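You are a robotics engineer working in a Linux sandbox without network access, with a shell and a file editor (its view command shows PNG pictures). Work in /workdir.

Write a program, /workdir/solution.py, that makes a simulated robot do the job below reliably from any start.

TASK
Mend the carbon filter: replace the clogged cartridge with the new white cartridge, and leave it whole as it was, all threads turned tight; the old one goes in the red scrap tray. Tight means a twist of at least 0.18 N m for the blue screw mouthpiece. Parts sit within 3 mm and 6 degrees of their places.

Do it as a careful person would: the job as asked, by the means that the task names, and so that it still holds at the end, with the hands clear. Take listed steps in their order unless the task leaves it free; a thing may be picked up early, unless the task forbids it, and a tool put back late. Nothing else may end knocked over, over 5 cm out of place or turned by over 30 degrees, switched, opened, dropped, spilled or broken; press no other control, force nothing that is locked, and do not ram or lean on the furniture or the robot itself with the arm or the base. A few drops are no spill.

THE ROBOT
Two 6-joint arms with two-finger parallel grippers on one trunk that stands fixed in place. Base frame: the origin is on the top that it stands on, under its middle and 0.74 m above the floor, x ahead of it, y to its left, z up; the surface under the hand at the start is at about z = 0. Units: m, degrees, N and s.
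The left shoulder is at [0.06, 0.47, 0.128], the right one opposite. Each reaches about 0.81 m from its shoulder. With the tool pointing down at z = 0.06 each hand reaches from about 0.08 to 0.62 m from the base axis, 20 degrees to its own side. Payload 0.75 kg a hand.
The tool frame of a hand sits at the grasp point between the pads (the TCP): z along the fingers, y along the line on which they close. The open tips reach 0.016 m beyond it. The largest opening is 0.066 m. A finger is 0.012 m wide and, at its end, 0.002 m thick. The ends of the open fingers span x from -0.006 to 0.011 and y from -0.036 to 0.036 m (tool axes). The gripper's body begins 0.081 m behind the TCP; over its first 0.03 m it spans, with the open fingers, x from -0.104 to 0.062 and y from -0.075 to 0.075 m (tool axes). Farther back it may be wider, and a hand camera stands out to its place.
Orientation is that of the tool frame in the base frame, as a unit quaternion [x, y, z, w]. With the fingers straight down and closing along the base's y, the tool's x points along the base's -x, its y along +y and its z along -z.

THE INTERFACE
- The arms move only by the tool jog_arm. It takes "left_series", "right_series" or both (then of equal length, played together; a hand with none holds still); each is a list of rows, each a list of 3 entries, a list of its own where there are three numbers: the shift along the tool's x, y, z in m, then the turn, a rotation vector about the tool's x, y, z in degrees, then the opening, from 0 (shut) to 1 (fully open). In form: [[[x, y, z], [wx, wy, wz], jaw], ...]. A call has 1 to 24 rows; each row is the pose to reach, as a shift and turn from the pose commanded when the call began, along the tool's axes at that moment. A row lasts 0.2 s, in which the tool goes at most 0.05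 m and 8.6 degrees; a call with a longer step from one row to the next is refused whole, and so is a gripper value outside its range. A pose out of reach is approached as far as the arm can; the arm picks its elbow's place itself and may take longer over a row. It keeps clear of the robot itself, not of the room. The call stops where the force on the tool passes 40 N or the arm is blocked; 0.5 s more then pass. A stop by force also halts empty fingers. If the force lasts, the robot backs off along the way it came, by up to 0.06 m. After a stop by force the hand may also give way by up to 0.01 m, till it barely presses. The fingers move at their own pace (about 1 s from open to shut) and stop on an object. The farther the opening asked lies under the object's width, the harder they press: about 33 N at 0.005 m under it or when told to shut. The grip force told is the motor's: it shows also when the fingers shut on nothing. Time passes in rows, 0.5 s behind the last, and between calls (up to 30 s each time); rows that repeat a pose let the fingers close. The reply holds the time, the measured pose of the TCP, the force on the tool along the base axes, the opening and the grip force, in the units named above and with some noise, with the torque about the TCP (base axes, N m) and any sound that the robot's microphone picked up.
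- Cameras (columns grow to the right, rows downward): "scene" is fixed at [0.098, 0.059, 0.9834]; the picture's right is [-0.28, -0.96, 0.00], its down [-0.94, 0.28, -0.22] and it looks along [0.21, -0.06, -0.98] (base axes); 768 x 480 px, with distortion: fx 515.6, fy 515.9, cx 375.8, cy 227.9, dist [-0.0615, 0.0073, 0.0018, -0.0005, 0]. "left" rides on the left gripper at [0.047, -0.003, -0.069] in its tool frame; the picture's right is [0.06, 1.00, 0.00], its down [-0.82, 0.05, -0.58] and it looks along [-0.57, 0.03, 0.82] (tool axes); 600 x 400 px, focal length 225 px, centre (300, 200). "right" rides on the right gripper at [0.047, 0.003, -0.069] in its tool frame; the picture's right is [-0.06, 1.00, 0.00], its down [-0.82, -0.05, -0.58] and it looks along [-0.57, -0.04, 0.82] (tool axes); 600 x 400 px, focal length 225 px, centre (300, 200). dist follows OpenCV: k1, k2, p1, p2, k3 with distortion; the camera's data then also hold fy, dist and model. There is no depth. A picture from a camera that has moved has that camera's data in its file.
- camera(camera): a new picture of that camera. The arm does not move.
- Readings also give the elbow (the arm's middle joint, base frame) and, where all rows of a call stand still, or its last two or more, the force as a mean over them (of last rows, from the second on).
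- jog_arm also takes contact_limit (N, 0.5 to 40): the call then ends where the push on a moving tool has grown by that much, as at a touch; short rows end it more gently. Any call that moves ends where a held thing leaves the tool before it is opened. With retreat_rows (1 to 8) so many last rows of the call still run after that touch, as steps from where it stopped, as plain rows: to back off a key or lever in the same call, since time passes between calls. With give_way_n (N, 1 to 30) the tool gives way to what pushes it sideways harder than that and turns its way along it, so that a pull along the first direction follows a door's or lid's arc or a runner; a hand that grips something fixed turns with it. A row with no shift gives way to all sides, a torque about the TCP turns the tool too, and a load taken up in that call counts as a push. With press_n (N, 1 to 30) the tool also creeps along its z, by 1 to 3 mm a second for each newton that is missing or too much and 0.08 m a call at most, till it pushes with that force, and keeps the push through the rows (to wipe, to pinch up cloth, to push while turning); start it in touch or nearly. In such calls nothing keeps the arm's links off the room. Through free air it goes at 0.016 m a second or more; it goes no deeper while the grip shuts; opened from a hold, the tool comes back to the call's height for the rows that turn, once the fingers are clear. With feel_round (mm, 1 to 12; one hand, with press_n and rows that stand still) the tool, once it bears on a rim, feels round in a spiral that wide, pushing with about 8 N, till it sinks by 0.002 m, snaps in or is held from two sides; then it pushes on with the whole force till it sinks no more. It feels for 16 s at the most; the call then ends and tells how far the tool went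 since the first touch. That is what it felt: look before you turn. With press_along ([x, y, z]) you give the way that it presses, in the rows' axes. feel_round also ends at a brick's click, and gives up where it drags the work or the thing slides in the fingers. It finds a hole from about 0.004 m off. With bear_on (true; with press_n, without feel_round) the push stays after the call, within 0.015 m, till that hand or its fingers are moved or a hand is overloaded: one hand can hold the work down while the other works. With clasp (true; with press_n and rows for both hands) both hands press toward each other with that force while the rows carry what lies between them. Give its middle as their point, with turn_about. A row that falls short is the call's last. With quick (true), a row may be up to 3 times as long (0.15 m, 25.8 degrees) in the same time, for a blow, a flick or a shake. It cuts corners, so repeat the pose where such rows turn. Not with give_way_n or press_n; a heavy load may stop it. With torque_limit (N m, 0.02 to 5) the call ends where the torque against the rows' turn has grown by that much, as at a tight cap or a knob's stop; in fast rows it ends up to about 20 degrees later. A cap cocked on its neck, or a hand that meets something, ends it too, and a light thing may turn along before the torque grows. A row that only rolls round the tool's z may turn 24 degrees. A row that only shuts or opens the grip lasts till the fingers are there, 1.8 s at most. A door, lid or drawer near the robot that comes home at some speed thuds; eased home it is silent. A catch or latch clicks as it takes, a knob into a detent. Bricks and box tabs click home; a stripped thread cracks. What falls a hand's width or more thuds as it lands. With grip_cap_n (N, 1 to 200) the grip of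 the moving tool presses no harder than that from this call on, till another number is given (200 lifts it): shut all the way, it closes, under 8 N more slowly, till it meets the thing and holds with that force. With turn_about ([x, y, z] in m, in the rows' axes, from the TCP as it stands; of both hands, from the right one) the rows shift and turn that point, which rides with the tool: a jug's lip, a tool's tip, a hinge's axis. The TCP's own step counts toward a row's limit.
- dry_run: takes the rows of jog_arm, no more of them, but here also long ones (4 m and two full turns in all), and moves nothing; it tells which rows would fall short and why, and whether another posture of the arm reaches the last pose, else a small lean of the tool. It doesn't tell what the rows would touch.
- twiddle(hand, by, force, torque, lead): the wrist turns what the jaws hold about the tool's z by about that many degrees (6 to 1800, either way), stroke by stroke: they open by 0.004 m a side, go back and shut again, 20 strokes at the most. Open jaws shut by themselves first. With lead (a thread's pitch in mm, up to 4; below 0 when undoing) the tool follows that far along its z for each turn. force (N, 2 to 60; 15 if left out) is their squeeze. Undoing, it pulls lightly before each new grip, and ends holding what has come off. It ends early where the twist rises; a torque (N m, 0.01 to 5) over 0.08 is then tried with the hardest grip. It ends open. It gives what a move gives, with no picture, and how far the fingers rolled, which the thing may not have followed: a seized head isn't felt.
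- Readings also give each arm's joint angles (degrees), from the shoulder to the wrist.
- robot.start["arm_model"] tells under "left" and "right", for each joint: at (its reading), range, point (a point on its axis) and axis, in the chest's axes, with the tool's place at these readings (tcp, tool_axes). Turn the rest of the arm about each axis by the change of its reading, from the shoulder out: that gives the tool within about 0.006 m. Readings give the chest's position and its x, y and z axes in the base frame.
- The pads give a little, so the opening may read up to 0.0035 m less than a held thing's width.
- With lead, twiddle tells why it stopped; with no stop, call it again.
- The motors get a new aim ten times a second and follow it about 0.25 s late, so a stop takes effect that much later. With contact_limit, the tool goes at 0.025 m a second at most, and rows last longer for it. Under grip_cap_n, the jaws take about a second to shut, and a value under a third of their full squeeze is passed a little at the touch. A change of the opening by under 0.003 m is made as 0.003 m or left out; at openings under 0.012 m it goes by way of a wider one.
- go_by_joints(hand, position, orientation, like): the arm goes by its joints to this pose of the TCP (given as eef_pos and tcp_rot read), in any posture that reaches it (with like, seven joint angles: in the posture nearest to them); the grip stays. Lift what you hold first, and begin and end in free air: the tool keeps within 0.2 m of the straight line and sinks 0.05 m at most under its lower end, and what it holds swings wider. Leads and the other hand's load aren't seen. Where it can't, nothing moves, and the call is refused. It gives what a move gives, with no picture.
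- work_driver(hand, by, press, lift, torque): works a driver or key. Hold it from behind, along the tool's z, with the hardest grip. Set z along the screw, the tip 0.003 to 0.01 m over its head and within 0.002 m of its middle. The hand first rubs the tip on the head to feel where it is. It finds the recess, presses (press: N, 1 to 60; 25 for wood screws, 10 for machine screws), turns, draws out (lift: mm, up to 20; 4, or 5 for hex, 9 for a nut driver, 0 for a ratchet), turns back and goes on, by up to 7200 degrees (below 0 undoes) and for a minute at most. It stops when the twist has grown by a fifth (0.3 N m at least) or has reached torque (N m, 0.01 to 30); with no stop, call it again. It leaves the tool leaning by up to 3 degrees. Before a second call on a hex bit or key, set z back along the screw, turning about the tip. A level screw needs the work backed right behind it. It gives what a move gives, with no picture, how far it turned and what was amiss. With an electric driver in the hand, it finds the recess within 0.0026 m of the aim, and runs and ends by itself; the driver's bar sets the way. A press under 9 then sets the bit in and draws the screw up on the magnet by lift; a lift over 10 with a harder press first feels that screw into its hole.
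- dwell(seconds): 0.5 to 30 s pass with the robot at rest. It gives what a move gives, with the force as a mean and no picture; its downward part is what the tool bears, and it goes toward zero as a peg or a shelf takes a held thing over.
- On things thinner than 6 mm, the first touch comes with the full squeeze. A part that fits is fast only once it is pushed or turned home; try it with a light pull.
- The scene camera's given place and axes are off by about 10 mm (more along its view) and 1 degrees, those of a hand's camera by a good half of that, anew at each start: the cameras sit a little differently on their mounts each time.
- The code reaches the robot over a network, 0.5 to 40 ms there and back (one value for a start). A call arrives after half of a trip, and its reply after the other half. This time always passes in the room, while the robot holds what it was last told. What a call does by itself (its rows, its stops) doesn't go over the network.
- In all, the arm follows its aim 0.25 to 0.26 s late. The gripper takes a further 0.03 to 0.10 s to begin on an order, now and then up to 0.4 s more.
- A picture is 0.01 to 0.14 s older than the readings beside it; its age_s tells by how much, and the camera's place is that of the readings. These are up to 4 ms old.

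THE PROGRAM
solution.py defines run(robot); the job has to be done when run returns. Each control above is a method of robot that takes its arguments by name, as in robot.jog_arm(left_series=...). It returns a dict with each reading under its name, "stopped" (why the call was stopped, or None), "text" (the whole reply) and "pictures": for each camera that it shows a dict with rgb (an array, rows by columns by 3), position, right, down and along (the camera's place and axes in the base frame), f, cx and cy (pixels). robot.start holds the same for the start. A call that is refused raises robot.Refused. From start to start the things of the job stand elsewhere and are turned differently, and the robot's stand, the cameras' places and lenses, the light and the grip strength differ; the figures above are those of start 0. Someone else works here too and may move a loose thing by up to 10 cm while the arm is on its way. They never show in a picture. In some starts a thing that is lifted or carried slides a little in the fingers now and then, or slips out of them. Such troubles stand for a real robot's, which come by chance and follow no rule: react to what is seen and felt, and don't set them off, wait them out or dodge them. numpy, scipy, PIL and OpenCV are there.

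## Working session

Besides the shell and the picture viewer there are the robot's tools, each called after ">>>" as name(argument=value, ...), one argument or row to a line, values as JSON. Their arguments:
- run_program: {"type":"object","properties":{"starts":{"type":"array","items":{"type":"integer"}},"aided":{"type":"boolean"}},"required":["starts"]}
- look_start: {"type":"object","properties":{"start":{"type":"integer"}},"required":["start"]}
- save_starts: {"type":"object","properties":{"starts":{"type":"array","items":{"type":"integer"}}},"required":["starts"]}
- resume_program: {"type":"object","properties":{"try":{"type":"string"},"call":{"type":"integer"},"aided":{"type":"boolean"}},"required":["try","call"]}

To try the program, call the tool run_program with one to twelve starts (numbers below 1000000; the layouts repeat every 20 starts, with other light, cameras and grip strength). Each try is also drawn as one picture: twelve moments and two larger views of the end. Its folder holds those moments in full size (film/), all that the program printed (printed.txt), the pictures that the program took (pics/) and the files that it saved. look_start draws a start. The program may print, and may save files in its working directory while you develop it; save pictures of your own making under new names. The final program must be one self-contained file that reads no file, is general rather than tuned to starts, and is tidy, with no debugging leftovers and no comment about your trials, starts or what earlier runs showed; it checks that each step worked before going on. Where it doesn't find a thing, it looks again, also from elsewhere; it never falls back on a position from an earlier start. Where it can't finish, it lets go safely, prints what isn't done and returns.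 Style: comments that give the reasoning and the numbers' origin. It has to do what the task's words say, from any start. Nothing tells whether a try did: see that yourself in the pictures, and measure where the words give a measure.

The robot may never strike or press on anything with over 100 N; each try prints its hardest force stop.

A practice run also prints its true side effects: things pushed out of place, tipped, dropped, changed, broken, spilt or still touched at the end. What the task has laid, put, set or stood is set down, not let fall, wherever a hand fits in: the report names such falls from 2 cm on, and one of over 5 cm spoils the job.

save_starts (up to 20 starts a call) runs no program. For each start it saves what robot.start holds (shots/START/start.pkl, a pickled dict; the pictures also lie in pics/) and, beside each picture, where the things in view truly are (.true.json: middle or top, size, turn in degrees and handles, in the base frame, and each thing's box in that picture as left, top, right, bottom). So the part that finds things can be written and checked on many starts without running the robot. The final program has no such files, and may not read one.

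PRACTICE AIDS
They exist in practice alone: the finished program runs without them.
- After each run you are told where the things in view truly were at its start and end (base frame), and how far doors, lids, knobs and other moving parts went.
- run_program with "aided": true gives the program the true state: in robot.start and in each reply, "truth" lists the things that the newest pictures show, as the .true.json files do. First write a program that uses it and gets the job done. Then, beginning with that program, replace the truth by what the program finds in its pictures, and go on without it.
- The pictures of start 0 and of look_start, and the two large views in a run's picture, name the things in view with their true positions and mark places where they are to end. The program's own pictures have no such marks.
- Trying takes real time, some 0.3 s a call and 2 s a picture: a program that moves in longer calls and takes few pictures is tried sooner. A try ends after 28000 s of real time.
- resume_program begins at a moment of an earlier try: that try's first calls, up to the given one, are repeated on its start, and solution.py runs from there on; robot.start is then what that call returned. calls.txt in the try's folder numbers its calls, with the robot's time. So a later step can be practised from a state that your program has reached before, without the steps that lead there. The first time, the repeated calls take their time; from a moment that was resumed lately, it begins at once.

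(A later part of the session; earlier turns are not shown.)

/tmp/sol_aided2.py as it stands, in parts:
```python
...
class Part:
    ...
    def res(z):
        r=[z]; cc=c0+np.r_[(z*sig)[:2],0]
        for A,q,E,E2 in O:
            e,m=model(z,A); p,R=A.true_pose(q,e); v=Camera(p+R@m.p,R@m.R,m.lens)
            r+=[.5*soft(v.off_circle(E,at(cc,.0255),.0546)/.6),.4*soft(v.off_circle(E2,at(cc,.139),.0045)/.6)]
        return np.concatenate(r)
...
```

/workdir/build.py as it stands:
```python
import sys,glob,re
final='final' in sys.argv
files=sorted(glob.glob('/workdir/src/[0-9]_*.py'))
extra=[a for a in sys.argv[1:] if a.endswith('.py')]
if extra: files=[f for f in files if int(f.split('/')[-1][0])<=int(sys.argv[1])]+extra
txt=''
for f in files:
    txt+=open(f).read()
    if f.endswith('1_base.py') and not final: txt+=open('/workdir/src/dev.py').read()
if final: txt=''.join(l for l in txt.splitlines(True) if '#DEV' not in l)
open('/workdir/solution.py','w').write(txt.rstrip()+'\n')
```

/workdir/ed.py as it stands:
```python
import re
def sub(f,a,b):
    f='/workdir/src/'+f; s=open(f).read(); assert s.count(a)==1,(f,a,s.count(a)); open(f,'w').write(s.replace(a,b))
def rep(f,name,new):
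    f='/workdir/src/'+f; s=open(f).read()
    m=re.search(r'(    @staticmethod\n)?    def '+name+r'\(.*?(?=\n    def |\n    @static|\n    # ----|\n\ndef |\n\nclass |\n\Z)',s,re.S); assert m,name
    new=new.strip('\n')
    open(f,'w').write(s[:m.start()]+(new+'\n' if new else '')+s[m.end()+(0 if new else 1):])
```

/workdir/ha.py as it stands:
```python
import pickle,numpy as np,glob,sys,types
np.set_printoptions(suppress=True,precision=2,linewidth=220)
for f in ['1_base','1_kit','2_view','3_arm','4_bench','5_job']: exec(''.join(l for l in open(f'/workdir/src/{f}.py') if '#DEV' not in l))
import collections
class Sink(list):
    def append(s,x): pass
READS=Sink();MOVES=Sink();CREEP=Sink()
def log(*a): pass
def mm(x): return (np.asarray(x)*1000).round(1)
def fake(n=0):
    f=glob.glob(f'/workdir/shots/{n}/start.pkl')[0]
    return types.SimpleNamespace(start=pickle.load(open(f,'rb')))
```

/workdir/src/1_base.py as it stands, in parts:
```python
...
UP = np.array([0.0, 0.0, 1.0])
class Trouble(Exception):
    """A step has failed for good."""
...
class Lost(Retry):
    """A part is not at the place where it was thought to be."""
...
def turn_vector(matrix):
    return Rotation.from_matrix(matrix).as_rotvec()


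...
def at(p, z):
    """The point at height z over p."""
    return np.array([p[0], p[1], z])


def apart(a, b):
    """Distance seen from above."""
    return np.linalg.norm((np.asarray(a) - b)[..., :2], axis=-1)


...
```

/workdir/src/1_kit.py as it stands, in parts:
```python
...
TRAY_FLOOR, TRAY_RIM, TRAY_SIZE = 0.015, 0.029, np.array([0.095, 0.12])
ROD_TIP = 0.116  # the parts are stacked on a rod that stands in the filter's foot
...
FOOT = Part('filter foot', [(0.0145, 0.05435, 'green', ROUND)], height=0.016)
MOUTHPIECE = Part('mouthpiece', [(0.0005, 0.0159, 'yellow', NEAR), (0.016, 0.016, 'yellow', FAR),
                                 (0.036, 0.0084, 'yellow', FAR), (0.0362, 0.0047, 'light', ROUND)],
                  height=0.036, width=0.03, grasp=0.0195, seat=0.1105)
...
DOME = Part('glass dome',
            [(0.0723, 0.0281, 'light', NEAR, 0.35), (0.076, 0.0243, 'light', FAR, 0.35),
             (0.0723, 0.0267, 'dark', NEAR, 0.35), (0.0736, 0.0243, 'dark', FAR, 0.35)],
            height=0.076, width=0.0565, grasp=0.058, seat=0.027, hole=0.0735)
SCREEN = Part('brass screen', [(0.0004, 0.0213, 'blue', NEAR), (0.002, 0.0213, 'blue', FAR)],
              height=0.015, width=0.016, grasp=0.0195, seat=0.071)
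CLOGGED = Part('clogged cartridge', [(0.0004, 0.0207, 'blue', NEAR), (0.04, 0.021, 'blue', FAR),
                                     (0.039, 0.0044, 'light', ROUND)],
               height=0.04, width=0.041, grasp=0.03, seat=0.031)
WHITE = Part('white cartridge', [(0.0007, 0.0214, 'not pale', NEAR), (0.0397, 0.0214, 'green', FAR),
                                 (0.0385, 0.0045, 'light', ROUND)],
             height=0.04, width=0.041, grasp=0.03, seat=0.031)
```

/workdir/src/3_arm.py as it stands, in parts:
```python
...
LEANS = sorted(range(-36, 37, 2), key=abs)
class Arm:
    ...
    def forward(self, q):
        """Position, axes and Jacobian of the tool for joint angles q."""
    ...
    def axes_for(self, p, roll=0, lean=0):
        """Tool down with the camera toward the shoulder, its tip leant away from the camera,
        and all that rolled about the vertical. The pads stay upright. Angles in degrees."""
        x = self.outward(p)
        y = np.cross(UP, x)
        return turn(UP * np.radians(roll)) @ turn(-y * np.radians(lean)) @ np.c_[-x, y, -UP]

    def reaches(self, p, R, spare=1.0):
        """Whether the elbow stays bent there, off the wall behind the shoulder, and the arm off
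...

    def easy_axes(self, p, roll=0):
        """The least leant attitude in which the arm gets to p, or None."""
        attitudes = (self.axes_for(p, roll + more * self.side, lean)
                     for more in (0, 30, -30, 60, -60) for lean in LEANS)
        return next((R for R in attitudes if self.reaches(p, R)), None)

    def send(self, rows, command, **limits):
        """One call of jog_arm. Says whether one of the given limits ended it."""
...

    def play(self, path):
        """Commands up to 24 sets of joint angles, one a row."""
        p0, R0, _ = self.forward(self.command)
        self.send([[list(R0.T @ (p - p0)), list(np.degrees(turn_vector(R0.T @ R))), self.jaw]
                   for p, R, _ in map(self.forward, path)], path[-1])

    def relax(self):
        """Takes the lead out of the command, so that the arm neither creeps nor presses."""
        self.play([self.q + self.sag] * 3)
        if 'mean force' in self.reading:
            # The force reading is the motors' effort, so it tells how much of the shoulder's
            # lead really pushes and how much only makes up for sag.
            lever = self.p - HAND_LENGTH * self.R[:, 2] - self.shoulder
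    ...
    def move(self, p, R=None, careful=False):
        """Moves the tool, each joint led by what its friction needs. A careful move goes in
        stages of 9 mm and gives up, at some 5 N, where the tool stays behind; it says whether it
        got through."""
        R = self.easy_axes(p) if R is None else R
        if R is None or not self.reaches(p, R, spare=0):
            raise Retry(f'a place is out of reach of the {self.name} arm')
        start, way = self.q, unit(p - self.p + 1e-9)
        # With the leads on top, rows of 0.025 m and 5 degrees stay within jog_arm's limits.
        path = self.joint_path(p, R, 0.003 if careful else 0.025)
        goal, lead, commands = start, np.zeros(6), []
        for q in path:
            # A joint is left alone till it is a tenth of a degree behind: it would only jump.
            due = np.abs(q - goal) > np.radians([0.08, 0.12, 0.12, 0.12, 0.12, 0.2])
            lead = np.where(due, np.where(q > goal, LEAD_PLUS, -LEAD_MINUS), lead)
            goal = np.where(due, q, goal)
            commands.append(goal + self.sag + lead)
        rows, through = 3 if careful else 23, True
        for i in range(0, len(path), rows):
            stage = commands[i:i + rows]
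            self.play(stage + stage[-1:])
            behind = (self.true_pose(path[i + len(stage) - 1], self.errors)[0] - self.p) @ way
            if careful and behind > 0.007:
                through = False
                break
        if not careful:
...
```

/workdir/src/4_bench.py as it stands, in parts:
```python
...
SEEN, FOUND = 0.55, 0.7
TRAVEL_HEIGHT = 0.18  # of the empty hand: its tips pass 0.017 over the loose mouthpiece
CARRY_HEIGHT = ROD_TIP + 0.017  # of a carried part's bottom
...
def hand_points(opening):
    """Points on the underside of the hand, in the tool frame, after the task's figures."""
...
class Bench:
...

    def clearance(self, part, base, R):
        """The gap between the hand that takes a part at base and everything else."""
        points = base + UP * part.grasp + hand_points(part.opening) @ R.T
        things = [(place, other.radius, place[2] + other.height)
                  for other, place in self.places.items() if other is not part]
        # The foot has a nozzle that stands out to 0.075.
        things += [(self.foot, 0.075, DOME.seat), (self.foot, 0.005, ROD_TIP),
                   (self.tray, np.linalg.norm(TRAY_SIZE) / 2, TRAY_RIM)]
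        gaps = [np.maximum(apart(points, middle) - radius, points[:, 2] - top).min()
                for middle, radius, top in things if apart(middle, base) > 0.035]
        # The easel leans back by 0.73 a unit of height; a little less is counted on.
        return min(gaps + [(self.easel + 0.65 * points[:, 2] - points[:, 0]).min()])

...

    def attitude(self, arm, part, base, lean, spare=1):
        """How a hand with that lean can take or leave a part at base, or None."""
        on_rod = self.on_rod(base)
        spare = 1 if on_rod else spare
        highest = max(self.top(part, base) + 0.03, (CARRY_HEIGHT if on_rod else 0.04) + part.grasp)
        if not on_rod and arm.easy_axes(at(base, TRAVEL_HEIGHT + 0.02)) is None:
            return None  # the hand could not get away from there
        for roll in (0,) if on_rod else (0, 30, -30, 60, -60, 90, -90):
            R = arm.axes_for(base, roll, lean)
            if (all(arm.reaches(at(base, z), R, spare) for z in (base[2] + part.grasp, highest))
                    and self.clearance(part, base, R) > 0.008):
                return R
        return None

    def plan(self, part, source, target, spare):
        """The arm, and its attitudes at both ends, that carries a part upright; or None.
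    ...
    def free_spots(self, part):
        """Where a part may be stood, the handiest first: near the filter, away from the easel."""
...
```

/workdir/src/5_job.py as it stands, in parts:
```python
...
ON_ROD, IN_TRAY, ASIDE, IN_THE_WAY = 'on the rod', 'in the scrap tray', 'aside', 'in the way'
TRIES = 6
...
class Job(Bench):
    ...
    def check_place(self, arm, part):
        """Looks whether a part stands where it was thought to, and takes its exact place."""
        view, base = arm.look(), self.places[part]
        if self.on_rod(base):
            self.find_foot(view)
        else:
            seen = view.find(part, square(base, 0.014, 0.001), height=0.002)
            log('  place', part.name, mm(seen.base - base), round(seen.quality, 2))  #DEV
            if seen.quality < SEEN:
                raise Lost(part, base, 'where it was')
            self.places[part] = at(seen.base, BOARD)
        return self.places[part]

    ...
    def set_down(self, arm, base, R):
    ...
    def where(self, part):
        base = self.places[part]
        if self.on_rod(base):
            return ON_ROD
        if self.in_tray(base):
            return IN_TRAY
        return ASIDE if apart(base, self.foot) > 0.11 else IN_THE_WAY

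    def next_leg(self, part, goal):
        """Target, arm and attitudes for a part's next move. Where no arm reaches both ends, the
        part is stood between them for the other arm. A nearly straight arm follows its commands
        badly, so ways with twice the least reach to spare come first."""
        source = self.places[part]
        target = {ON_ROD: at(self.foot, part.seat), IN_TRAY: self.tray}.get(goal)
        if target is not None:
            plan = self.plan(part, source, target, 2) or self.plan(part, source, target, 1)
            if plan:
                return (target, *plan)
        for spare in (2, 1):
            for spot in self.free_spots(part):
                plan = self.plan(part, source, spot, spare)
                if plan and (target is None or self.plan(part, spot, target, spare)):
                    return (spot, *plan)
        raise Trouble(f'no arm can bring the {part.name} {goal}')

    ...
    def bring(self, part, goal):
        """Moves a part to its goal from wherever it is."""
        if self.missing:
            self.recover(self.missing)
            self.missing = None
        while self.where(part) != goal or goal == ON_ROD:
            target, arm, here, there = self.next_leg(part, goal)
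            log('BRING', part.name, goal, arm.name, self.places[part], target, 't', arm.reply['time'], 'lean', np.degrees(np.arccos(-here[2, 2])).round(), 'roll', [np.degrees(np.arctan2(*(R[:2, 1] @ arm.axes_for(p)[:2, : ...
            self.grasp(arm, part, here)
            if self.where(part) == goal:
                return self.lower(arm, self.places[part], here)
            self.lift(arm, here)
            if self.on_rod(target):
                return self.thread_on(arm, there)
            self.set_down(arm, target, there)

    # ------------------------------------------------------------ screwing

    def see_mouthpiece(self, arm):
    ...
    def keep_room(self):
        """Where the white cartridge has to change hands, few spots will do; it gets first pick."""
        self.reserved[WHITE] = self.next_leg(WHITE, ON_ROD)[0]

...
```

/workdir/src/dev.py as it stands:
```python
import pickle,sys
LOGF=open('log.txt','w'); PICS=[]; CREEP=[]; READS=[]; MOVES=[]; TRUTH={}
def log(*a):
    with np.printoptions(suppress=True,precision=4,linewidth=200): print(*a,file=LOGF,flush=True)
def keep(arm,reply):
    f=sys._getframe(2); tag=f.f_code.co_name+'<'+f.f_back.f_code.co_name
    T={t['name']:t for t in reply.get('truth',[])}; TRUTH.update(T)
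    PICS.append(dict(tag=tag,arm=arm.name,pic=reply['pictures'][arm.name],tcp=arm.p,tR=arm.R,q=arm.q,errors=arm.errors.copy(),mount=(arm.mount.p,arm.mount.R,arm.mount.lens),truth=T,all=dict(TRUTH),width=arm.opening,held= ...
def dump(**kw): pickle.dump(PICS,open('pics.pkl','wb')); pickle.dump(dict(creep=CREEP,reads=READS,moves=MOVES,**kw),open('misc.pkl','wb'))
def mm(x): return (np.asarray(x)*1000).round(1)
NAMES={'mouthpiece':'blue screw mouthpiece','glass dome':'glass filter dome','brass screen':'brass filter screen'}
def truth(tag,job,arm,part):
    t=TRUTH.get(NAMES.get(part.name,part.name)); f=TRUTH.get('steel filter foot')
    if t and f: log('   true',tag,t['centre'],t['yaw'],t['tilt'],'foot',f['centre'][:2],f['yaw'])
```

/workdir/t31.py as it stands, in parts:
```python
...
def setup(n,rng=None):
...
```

```bash
cd /workdir && nproc && cat > t32.py <<'E'
from t31 import *
from multiprocessing import Pool
SEQ=((MOUTHPIECE,ASIDE),(DOME,ASIDE),(SCREEN,ASIDE),(CLOGGED,IN_TRAY),(WHITE,ON_ROD),(SCREEN,ON_ROD),(DOME,ON_ROD),(MOUTHPIECE,ON_ROD))
def job(n):
    j=setup(n); j.keep_room(); rng=np.random.default_rng(n); res=[]
    for part,goal in SEQ:
        if goal==ON_ROD:
            p0=j.places[part]
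            for k in range(30):
                while True:
                    a=rng.uniform(0,6.283); p=p0+rng.uniform(0.04,0.1)*np.array([np.cos(a),np.sin(a),0]); o=p-j.foot
                    gaps=[apart(p,pl)-q.radius-part.radius for q,pl in j.places.items() if q is not part]+[apart(p,j.foot)-0.055-part.radius,apart(p,j.foot+[0.065,0,0])-0.01-part.radius,
                          max(abs(o[0]+0.04)-0.0475,abs(o[1]-0.235)-0.06)-part.radius,0.17-o[0]-part.radius]
                    if min(gaps)>0.01 and o[0]>-0.15+part.radius and abs(o[1])<0.36-part.radius: break
                j.places[part]=p
                ok=any(j.attitude(arm,part,p,lean,1) is not None for lean in LEANS if abs(lean)<=30 for arm in j.arms)
                res.append((n,part.name,ok,(o[:2]*100).round(),round(min(gaps)*1000),int(np.argmin(gaps))))
            j.places[part]=p0
        while j.where(part)!=goal:
            j.places[part]=j.next_leg(part,goal)[0]
    return res
if __name__=='__main__':
    R=sum(Pool(4).map(job,range(20)),[])
    for nm in ('white cartridge','brass screen','glass dome','mouthpiece'):
        r=[x for x in R if x[1]==nm]; print(nm,np.mean([x[2] for x in r]))
        for x in [x for x in r if not x[2]][:14]: print('   ',x)
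E
time python3 t32.py
```

```text
2
white cartridge 0.9966666666666667
    (3, 'white cartridge', False, array([ 2., -9.]), 15, 4)
    (3, 'white cartridge', False, array([ 1., -9.]), 10, 4)
brass screen 0.8533333333333334
    (0, 'brass screen', False, array([12.,  9.]), 32, 1)
    (0, 'brass screen', False, array([11., 12.]), 18, 1)
    (0, 'brass screen', False, array([9., 6.]), 25, 1)
    (0, 'brass screen', False, array([ 8., -4.]), 15, 5)
    (0, 'brass screen', False, array([12., 11.]), 27, 7)
    (0, 'brass screen', False, array([ 9., -5.]), 21, 5)
    (1, 'brass screen', False, array([-11.,  -1.]), 30, 4)
    (1, 'brass screen', False, array([-5., -8.]), 17, 4)
    (1, 'brass screen', False, array([-10.,  -4.]), 32, 4)
    (1, 'brass screen', False, array([-10.,   1.]), 28, 4)
    (1, 'brass screen', False, array([-9., -3.]), 19, 4)
    (1, 'brass screen', False, array([-9.,  1.]), 14, 4)
    (1, 'brass screen', False, array([-4., -8.]), 15, 4)
    (2, 'brass screen', False, array([-4., -8.]), 10, 4)
glass dome 1.0
mouthpiece 0.7866666666666666
    (0, 'mouthpiece', False, array([-3., 14.]), 18, 6)
    (0, 'mouthpiece', False, array([-5.,  7.]), 14, 4)
    (0, 'mouthpiece', False, array([-0.,  8.]), 10, 4)
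    (0, 'mouthpiece', False, array([-8.,  5.]), 21, 4)
    (0, 'mouthpiece', False, array([-7.,  6.]), 23, 4)
    (0, 'mouthpiece', False, array([-6.,  6.]), 14, 4)
    (0, 'mouthpiece', False, array([-2., 15.]), 12, 6)
    (0, 'mouthpiece', False, array([1., 9.]), 23, 4)
    (1, 'mouthpiece', False, array([-10.,   5.]), 45, 4)
    (1, 'mouthpiece', False, array([-6.,  6.]), 16, 4)
    (1, 'mouthpiece', False, array([-4.,  7.]), 11, 4)
    (1, 'mouthpiece', False, array([-9.,  3.]), 25, 4)
    (1, 'mouthpiece', False, array([-12.,  19.]), 17, 6)
    (1, 'mouthpiece', False, array([3., 8.]), 14, 4)
real	0m56.979s
user	1m51.630s
sys	0m0.090s
```

```bash
cd /workdir && grep -n -B1 -A3 -E "RETRY the .* is not where" runs/0{19,2,3}*/log.txt | grep -E "RETRY|look_for|place " | cut -c1-200 | head -40
```

```text
runs/027_start13/log.txt-122-  place white cartridge [-13.  -1.   0.] 0.01
runs/027_start13/log.txt:123:RETRY the white cartridge is not where it was 676.8 [ 0.1192 -0.202   0.0793]
runs/027_start13/log.txt-124-look_for white cartridge [ 0.1194 -0.2024  0.18  ] [ 0.1566 -0.2477  0.0128] 0.98
runs/027_start13/log.txt-126-  place white cartridge [-0.3  1.  -0.3] 1.0
runs/030_start51/log.txt-241-  place glass dome [ -7.6 -14.5   2.1] 0.12
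runs/030_start51/log.txt:242:RETRY the glass dome is not where it was [(1943.0, array([ 0.2495, -0.0653,  0.1138])), (1611.8, array([ 0.3782, -0.329 ,  0.2536]))]
runs/030_start51/log.txt-243-look_for glass dome [ 0.2495 -0.0669  0.18  ] [ 0.4764 -0.116   0.0142] 0.58
runs/030_start51/log.txt-245-  place glass dome [-8.2 -4.5 -0.8] 0.08
runs/030_start51/log.txt:246:RETRY the glass dome is not where it was [(1965.0, array([0.3821, 0.3321, 0.2487])), (1976.6, array([ 0.4762, -0.1154,  0.1163]))]
runs/030_start51/log.txt-247-look_for glass dome [ 0.4764 -0.116   0.18  ] [ 0.6413 -0.1087  0.0123] 0.34
runs/030_start51/log.txt-248-look_for glass dome [ 0.3955 -0.0572  0.22  ] [ 0.6651 -0.1791  0.0121] 0.41
runs/030_start51/log.txt-249-look_for glass dome [ 0.3955 -0.1747  0.22  ] [ 0.6681 -0.1611  0.0127] 0.47
runs/033_start47/log.txt-180-  place glass dome [-8.  -6.   0.6] 0.08
runs/033_start47/log.txt:181:RETRY the glass dome is not where it was [(1184.8, array([0.1985, 0.1124, 0.116 ])), (1017.1, array([ 0.3791, -0.3301,  0.252 ]))]
runs/033_start47/log.txt-182-look_for glass dome [0.1978 0.112  0.18  ] [0.1463 0.0835 0.0114] 0.95
runs/033_start47/log.txt-184-  place glass dome [-0.5 -0.4 -0.2] 0.99
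runs/033_start71/log.txt-193-  place brass screen [14. 13.  0.] 0.0
runs/033_start71/log.txt:194:RETRY the brass screen is not where it was [(1155.3, array([0.3808, 0.3293, 0.2468])), (1642.7, array([ 0.2474, -0.0812,  0.0544]))]
runs/033_start71/log.txt-195-look_for brass screen [ 0.2496 -0.0784  0.18  ] [ 0.276  -0.1703  0.0092] 1.0
runs/033_start71/log.txt-197-  place brass screen [-0.   0.4 -0.9] 1.0
runs/034_start113/log.txt-151-  place white cartridge [ 0.   0.4 -0.3] 0.45
runs/034_start113/log.txt:152:RETRY the white cartridge is not where it was [(968.2, array([0.379 , 0.3256, 0.2465])), (1024.1, array([ 0.12  , -0.2044,  0.0386]))]
runs/034_start113/log.txt-153-look_for white cartridge [ 0.1185 -0.2028  0.18  ] [ 0.1211 -0.2037  0.0127] 0.73
runs/034_start113/log.txt-155-  place white cartridge [-1.5  0.2  0.3] 0.86
runs/034_start119/log.txt-119-  place white cartridge [-12.   7.   0.] 0.0
runs/034_start119/log.txt:120:RETRY the white cartridge is not where it was [(695.4, array([0.3791, 0.3279, 0.2435])), (702.2, array([ 0.3752, -0.0965,  0.0821]))]
runs/034_start119/log.txt-121-look_for white cartridge [ 0.3784 -0.098   0.18  ] [ 0.2289 -0.0428  0.0099] 0.38
runs/034_start119/log.txt-122-look_for white cartridge [ 0.4093 -0.0029  0.22  ] [0.2859 0.3026 0.0093] 0.39
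runs/034_start119/log.txt-123-look_for white cartridge [ 0.2975 -0.0392  0.22  ] [ 0.277  -0.1011  0.0105] 0.78
```

```bash
cd /workdir && python3 - <<'E'
from ed import *
rep('4_bench.py','clearance','''
    def clearance(self, part, base, R, roomy):
        """The gap between the hand that takes a part at base and everything else. Roomy counts
        the foot's nozzle, which stands out to 0.075, and the tray's corners on all sides."""
        points = base + UP * part.grasp + hand_points(part.opening) @ R.T
        things = [(place, other.radius, place[2] + other.height)
                  for other, place in self.places.items() if other is not part]
        foot, tray = (0.075, np.linalg.norm(TRAY_SIZE) / 2) if roomy else (0.05, TRAY_SIZE.mean() / 2)
        things += [(self.foot, foot, DOME.seat), (self.foot, 0.005, ROD_TIP),
                   (self.tray, tray, TRAY_RIM)]
        gaps = [np.maximum(apart(points, middle) - radius, points[:, 2] - top).min()
                for middle, radius, top in things if apart(middle, base) > 0.035]
        # The easel leans back by 0.73 a unit of height; a little less is counted on.
        return min(gaps + [(self.easel + 0.65 * points[:, 2] - points[:, 0]).min()])
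''')
rep('4_bench.py','attitude','''
    def attitude(self, arm, part, base, lean, spare=1):
        """How a hand with that lean can take or leave a part at base, or None. With a spare
        under 1 it may come closer to the end of its reach and to other things."""
        on_rod = self.on_rod(base)
        spare = 1 if on_rod else spare
        highest = max(self.top(part, base) + 0.03, (CARRY_HEIGHT if on_rod else 0.04) + part.grasp)
        for roll in (0,) if on_rod else sorted(range(-90, 91, 30 if spare >= 1 else 10), key=abs):
            R = arm.axes_for(base, roll, lean)
            if (all(arm.reaches(at(base, z), R, spare) for z in (base[2] + part.grasp, highest))
                    and self.clearance(part, base, R, spare >= 1) > (0.008 if spare >= 1 else 0.005)):
                # The hand must also get there at the height at which it travels.
                return R if arm.easy_axes(at(base, TRAVEL_HEIGHT + 0.02)) is not None else None
        return None
''')
E
sed -i 's/j.attitude(arm,part,p,lean,1)/j.attitude(arm,part,p,lean,0.5)/' t32.py; time python3 t32.py
```

```text
white cartridge 1.0
brass screen 1.0
glass dome 1.0
mouthpiece 0.9966666666666667
    (7, 'mouthpiece', False, array([-8.,  2.]), 16, 4)
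    (9, 'mouthpiece', False, array([-8.,  3.]), 11, 4)
real	0m5.934s
user	0m11.404s
sys	0m0.076s
```

```bash
cd /workdir && grep -n "easy_axes" src/[0-9]*.py | cut -c1-150; python3 - <<'E'
from ed import *
sub('4_bench.py','''        foot, tray = (0.075, np.linalg.norm(TRAY_SIZE) / 2) if roomy else (0.05, TRAY_SIZE.mean() / 2)
        things += [(self.foot, foot, DOME.seat), (self.foot, 0.005, ROD_TIP),
                   (self.tray, tray, TRAY_RIM)]
''','''        things += [(self.foot, 0.075 if roomy else FOOT.radius, DOME.seat),
                   (self.foot, 0.005, ROD_TIP),
                   (self.tray, (np.linalg.norm if roomy else np.mean)(TRAY_SIZE) / 2, TRAY_RIM)]
''')
sub('3_arm.py','''    def easy_axes(self, p, roll=0):
        """The least leant attitude in which the arm gets to p, or None."""
        attitudes = (self.axes_for(p, roll + more * self.side, lean)
                     for more in (0, 30, -30, 60, -60) for lean in LEANS)
''','''    def easy_axes(self, p):
        """The least leant attitude in which the arm gets to p, or None."""
        attitudes = (self.axes_for(p, roll * self.side, lean)
                     for roll in (0, 30, -30, 60, -60) for lean in LEANS)
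''')
rep('3_arm.py','play','''
    def play(self, path):
        """Commands sets of joint angles, one a row, or more where the step is too long for one."""
        rows = []
        for last, q in zip([self.command] + path, path):
            shift, angle = np.linalg.norm((self.forward(q)[2] @ (q - last)).reshape(2, 3), axis=1)
            n = int(max(shift / 0.045, np.degrees(angle) / 8)) + 1
            rows += list(np.linspace(last, q, n + 1)[1:])
        p0, R0, _ = self.forward(self.command)
        self.send([[list(R0.T @ (p - p0)), list(np.degrees(turn_vector(R0.T @ R))), self.jaw]
                   for p, R, _ in map(self.forward, rows)], path[-1])
''')
sub('3_arm.py',"        # With the leads on top, rows of 0.025 m and 5 degrees stay within jog_arm's limits.\n","")
sub('3_arm.py',"rows, through = 3 if careful else 23, True","rows, through = 3 if careful else 20, True")
rep('5_job.py','next_leg','''
    def next_leg(self, part, goal):
        """Target, arm and attitudes for a part's next move. Where no arm reaches both ends, the
        part is stood between them for the other arm. A nearly straight arm follows its commands
        badly, so ways with reach to spare come first, and cramped ones last."""
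        source = self.places[part]
        target = {ON_ROD: at(self.foot, part.seat), IN_TRAY: self.tray}.get(goal)
        for spare, direct in ((2, True), (1, True), (2, False), (1, False), (0.5, True), (0.5, False)):
            if (direct and target is None) or not self.plan(part, source, source, spare):
                continue
            for spot in [target] if direct else self.free_spots(part):
                plan = self.plan(part, source, spot, spare)
                if plan and (direct or target is None or self.plan(part, spot, target, spare)):
                    return (spot, *plan)
        raise Trouble(f'no arm can bring the {part.name} {goal}')
''')
sub('5_job.py','''        for spare, direct in ((2, True), (1, True), (2, False), (1, False), (0.5, True), (0.5, False)):
''','''        for spare, direct in ((2, 1), (1, 1), (2, 0), (1, 0), (0.5, 1), (0.5, 0)):
''')
sub('5_job.py','''            if seen.quality < SEEN:
                raise Lost(part, base, 'where it was')
''','''            # Fingers close to it hide much of it; then it is enough that the place is the same.
            if seen.quality < (0.4 if apart(seen.base, base) < 0.002 else SEEN):
                raise Lost(part, base, 'where it was')
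''')
E
python3 t32.py; python3 t31.py | cut -c1-150 | sed -n '1p;2p;12p;15p'; grep -n -B12 -A8 CAUGHT runs/034_start101/log.txt | cut -c1-200
```

```text
src/3_arm.py:122:    def easy_axes(self, p, roll=0):
src/3_arm.py:185:        R = self.easy_axes(p) if R is None else R
src/4_bench.py:237:                if p[0] < self.easel - 0.04 and arm.easy_axes(p) is not None:
src/4_bench.py:291:                return R if arm.easy_axes(at(base, TRAVEL_HEIGHT + 0.02)) is not None else None
src/5_job.py:292:        arm.settle(at(self.foot, TRAVEL_HEIGHT - 0.01), arm.easy_axes(arm.p), within=0.002)
white cartridge 1.0
brass screen 1.0
glass dome 1.0
mouthpiece 0.9933333333333333
    (7, 'mouthpiece', False, array([-8.,  2.]), 16, 4)
    (7, 'mouthpiece', False, array([-8.,  3.]), 19, 4)
    (9, 'mouthpiece', False, array([-8.,  3.]), 11, 4)
    (12, 'mouthpiece', False, array([-8.,  4.]), 20, 4)
0 [0.36 0.05] [ -8. -24.] mo:L0(-6,11) gl:L0(4,12) br:L0(12,4) cl:L0 wh:R0(-10,-8) wh:L0 br:L0 gl:L0 mo:L0 1.4
1 [0.26 0.  ] [ -3. -26.] mo:L0(-6,11) gl:L0(4,12) br:R14(-10,-8) cl:L0 wh:R2 br:R14 gl:L0 mo:L0 0.1
11 [0.36 0.  ] [  6. -19.] mo:L6(-6,11) gl:L8(4,12) br:R4(-10,-8) cl:L4 wh:R6 br:R4 gl:L8 mo:L6 0.1
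14 [ 0.36 -0.1 ] [ -9. -18.] mo:R0(-10,-8) gl:R0(0,-13) br:R0(-10,8) cl:R8(0,13) cl:L0 wh:R0 br:R0 gl:R0 mo:R0 0.0
137-  hand white cartridge 0.61 0.71  [-0.3 -0.   0.3] [0.  0.1 0. ]
138-  settle 14 [0.9 2.1 0.3] [-0.5 -0.1 -3.2] 0.37
139-  foot [0.3 0.4 0. ] 0.56 40
140-  hand white cartridge 0.61 0.71  [-0.5 -0.1  0.5] [0.1 0.2 0. ]
141-   true aim [0.255, 0.002, 0.144] -38.0 1 foot [0.266, 0.002] -90.0
142-  sink 12.9 14.0 14.1
143-  foot [-0.2 -0.1  0. ] 0.46 32
144-  hand white cartridge 0.64 0.69  [ 0.3 -0.1  0. ] [-0.3  0.2 -0. ]
145-  entered white cartridge [ 0.6 -1.1 -6.3]
146-  hand white cartridge 0.64 0.7  [ 0.3 -0.   0. ] [-0.3  0.2 -0. ]
147-  hand white cartridge 0.67 0.69  [ 0.4 -0.1 -0.1] [-0.4  0.4 -0. ]
148-  lower white cartridge [ 0.8 -0.2 51.2]
149:CAUGHT white cartridge 0.05118931679145583
150-  settle 8 [-0.9 -0.1  2. ] [-0.1  0.2  0.7] 0.5
151-  sink 7.0 8.0 7.3
152-  hand white cartridge 0.53 0.52  [-0.  -0.3 -0.1] [1.2 0.6 0.1]
153-  lower white cartridge [ 1.   0.1 -0.3]
154-BRING brass screen on the rod right [ 0.3144 -0.1097  0.011 ] [0.2551 0.0007 0.071 ] t 1177.7 lean 0.0 roll [np.float64(0.0), np.float64(0.0)]
155-  place brass screen [ 0.1 -0.   0.3] 1.0
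156-  settle 0 [ 0.1  1.3 -1.7] [ 0.1  1.4 -1.6] 0.29
157-  place brass screen [-0.2 -0.5  0.8] 1.0
```

```bash
cd /workdir && python3 - <<'E'
from ed import *
sub('5_job.py','''        while self.where(part) != goal or goal == ON_ROD:
            target, arm, here, there''','''        for _ in range(TRIES):
            if self.where(part) == goal != ON_ROD:
                return
            target, arm, here, there''')
sub('5_job.py','''            self.set_down(arm, target, there)

''','''            self.set_down(arm, target, there)
        raise Trouble(f'the {part.name} does not get {goal}')

''')
E
python3 build.py; grep -E -B6 -A4 "in the fingers" runs/0*/log.txt | cut -c1-230 | head -90
```

```text
runs/027_start4/log.txt-  foot [0.6 0.7 0. ] 0.85 61
runs/027_start4/log.txt-  settle 0 [0.1 0.5 1.2] [0.3 0.9 1. ] 0.42
runs/027_start4/log.txt-  foot [0.3 0.4 0. ] 0.73 40
runs/027_start4/log.txt-  settle 0 [0.8 0.6 0. ] [0.7 0.6 0. ] 0.32
runs/027_start4/log.txt-  held brass screen 0.0158 0.83 [-0.6 -0.6  0.3] [-0.7 -0.7 19.6]
runs/027_start4/log.txt-STOP right stopped in row 9 (right hand): the held thing left the tool; the commanded pose is now the measured one False [0.2051 0.0296 0.1518]
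runs/027_start4/log.txt:RETRY the brass screen is not in the fingers 457.5 [0.2051 0.0296 0.1518]
runs/027_start4/log.txt-look_for brass screen [ 0.3046 -0.0486  0.18  ] [0.2035 0.0303 0.0124] 1.0
runs/027_start4/log.txt-BRING clogged cartridge in the scrap tray left [ 0.3046 -0.0486  0.031 ] [0.2658 0.1894 0.015 ] t 75.0 lean 10.0 roll [np.float64(-0.0), np.float64(0.0)]
runs/027_start4/log.txt-  foot [ 0.5 -0.9  0. ] 0.8 53
runs/027_start4/log.txt-  settle 0 [ 0.8  0.6 -0.9] [ 0.8  0.6 -0.9] 0.24
--
runs/033_start45/log.txt-BRING glass dome aside left [0.3003 0.0551 0.027 ] [0.3207 0.1818 0.011 ] t 555.0 lean 0.0 roll [np.float64(-0.0), np.float64(0.0)]
runs/033_start45/log.txt-  foot [-0.1 -0.   0. ] 0.61 44
runs/033_start45/log.txt-  settle 1 [-1.1  2.1  0.3] [-0.9  1.1  1.5] 0.26
runs/033_start45/log.txt-  settle 1 [-0.9  0.9 -0.4] [-0.5  0.5 -0.1] 0.25
runs/033_start45/log.txt-  held glass dome 0.0557 0.9 [-0.   0.   0.2] [ 0.5 -0.5 58.3]
runs/033_start45/log.txt-STOP left stopped in row 4 (left hand): the held thing left the tool; the commanded pose is now the measured one False [0.2997 0.0556 0.1383]
runs/033_start45/log.txt:RETRY the glass dome is not in the fingers [(603.2, array([0.2997, 0.0556, 0.1383])), (70.5, array([ 0.3767, -0.3239,  0.2545]))]
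runs/033_start45/log.txt-look_for glass dome [0.2997 0.0556 0.18  ] [0.4422 0.0062 0.0111] 0.22
runs/033_start45/log.txt-look_for glass dome [0.3997 0.0556 0.22  ] [ 0.4749 -0.0465  0.01  ] 0.28
runs/033_start45/log.txt-look_for glass dome [0.3306 0.1508 0.22  ] [0.4712 0.0814 0.0128] 0.3
runs/033_start45/log.txt-look_for glass dome [0.2188 0.1144 0.22  ] [ 0.4476 -0.0315  0.0116] 0.3
--
runs/033_start45/log.txt-  settle 0 [ 0.1  0.1 -1.3] [ 0.1  0.1 -1.4] 0.19
runs/033_start45/log.txt-  place glass dome [-0.2  0.  -0.4] 0.94
runs/033_start45/log.txt-  settle 9 [ 0.9  2.5 -0.8] [ 0.3  0.7 -0.6] 0.2
runs/033_start45/log.txt-  held glass dome 0.0557 0.91 [-0.3 -0.5 -0.4] [-0.  -0.5 58.6]
runs/033_start45/log.txt-  hand glass dome 0.9 0.9  [-0.2  0.1  0. ] [ 0.1 -0.   0. ]
runs/033_start45/log.txt-STOP left stopped in row 5 (left hand): the held thing left the tool; the commanded pose is now the measured one False [0.3191 0.1872 0.191 ]
runs/033_start45/log.txt:RETRY the glass dome is not in the fingers [(1838.2, array([0.3191, 0.1872, 0.191 ])), (1734.6, array([ 0.3771, -0.3305,  0.2473]))]
runs/033_start45/log.txt-look_for glass dome [0.3191 0.1872 0.18  ] [0.3273 0.2003 0.0109] 0.94
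runs/033_start45/log.txt-BRING glass dome on the rod left [0.3273 0.2003 0.011 ] [0.3002 0.0565 0.027 ] t 1846.2 lean 0.0 roll [np.float64(-0.0), np.float64(0.0)]
runs/033_start45/log.txt-  place glass dome [ 0.1  0.  -0.3] 1.0
runs/033_start45/log.txt-  settle 0 [ 1.4  0.  -0.5] [ 0.9 -0.3 -0.3] 1.3
```

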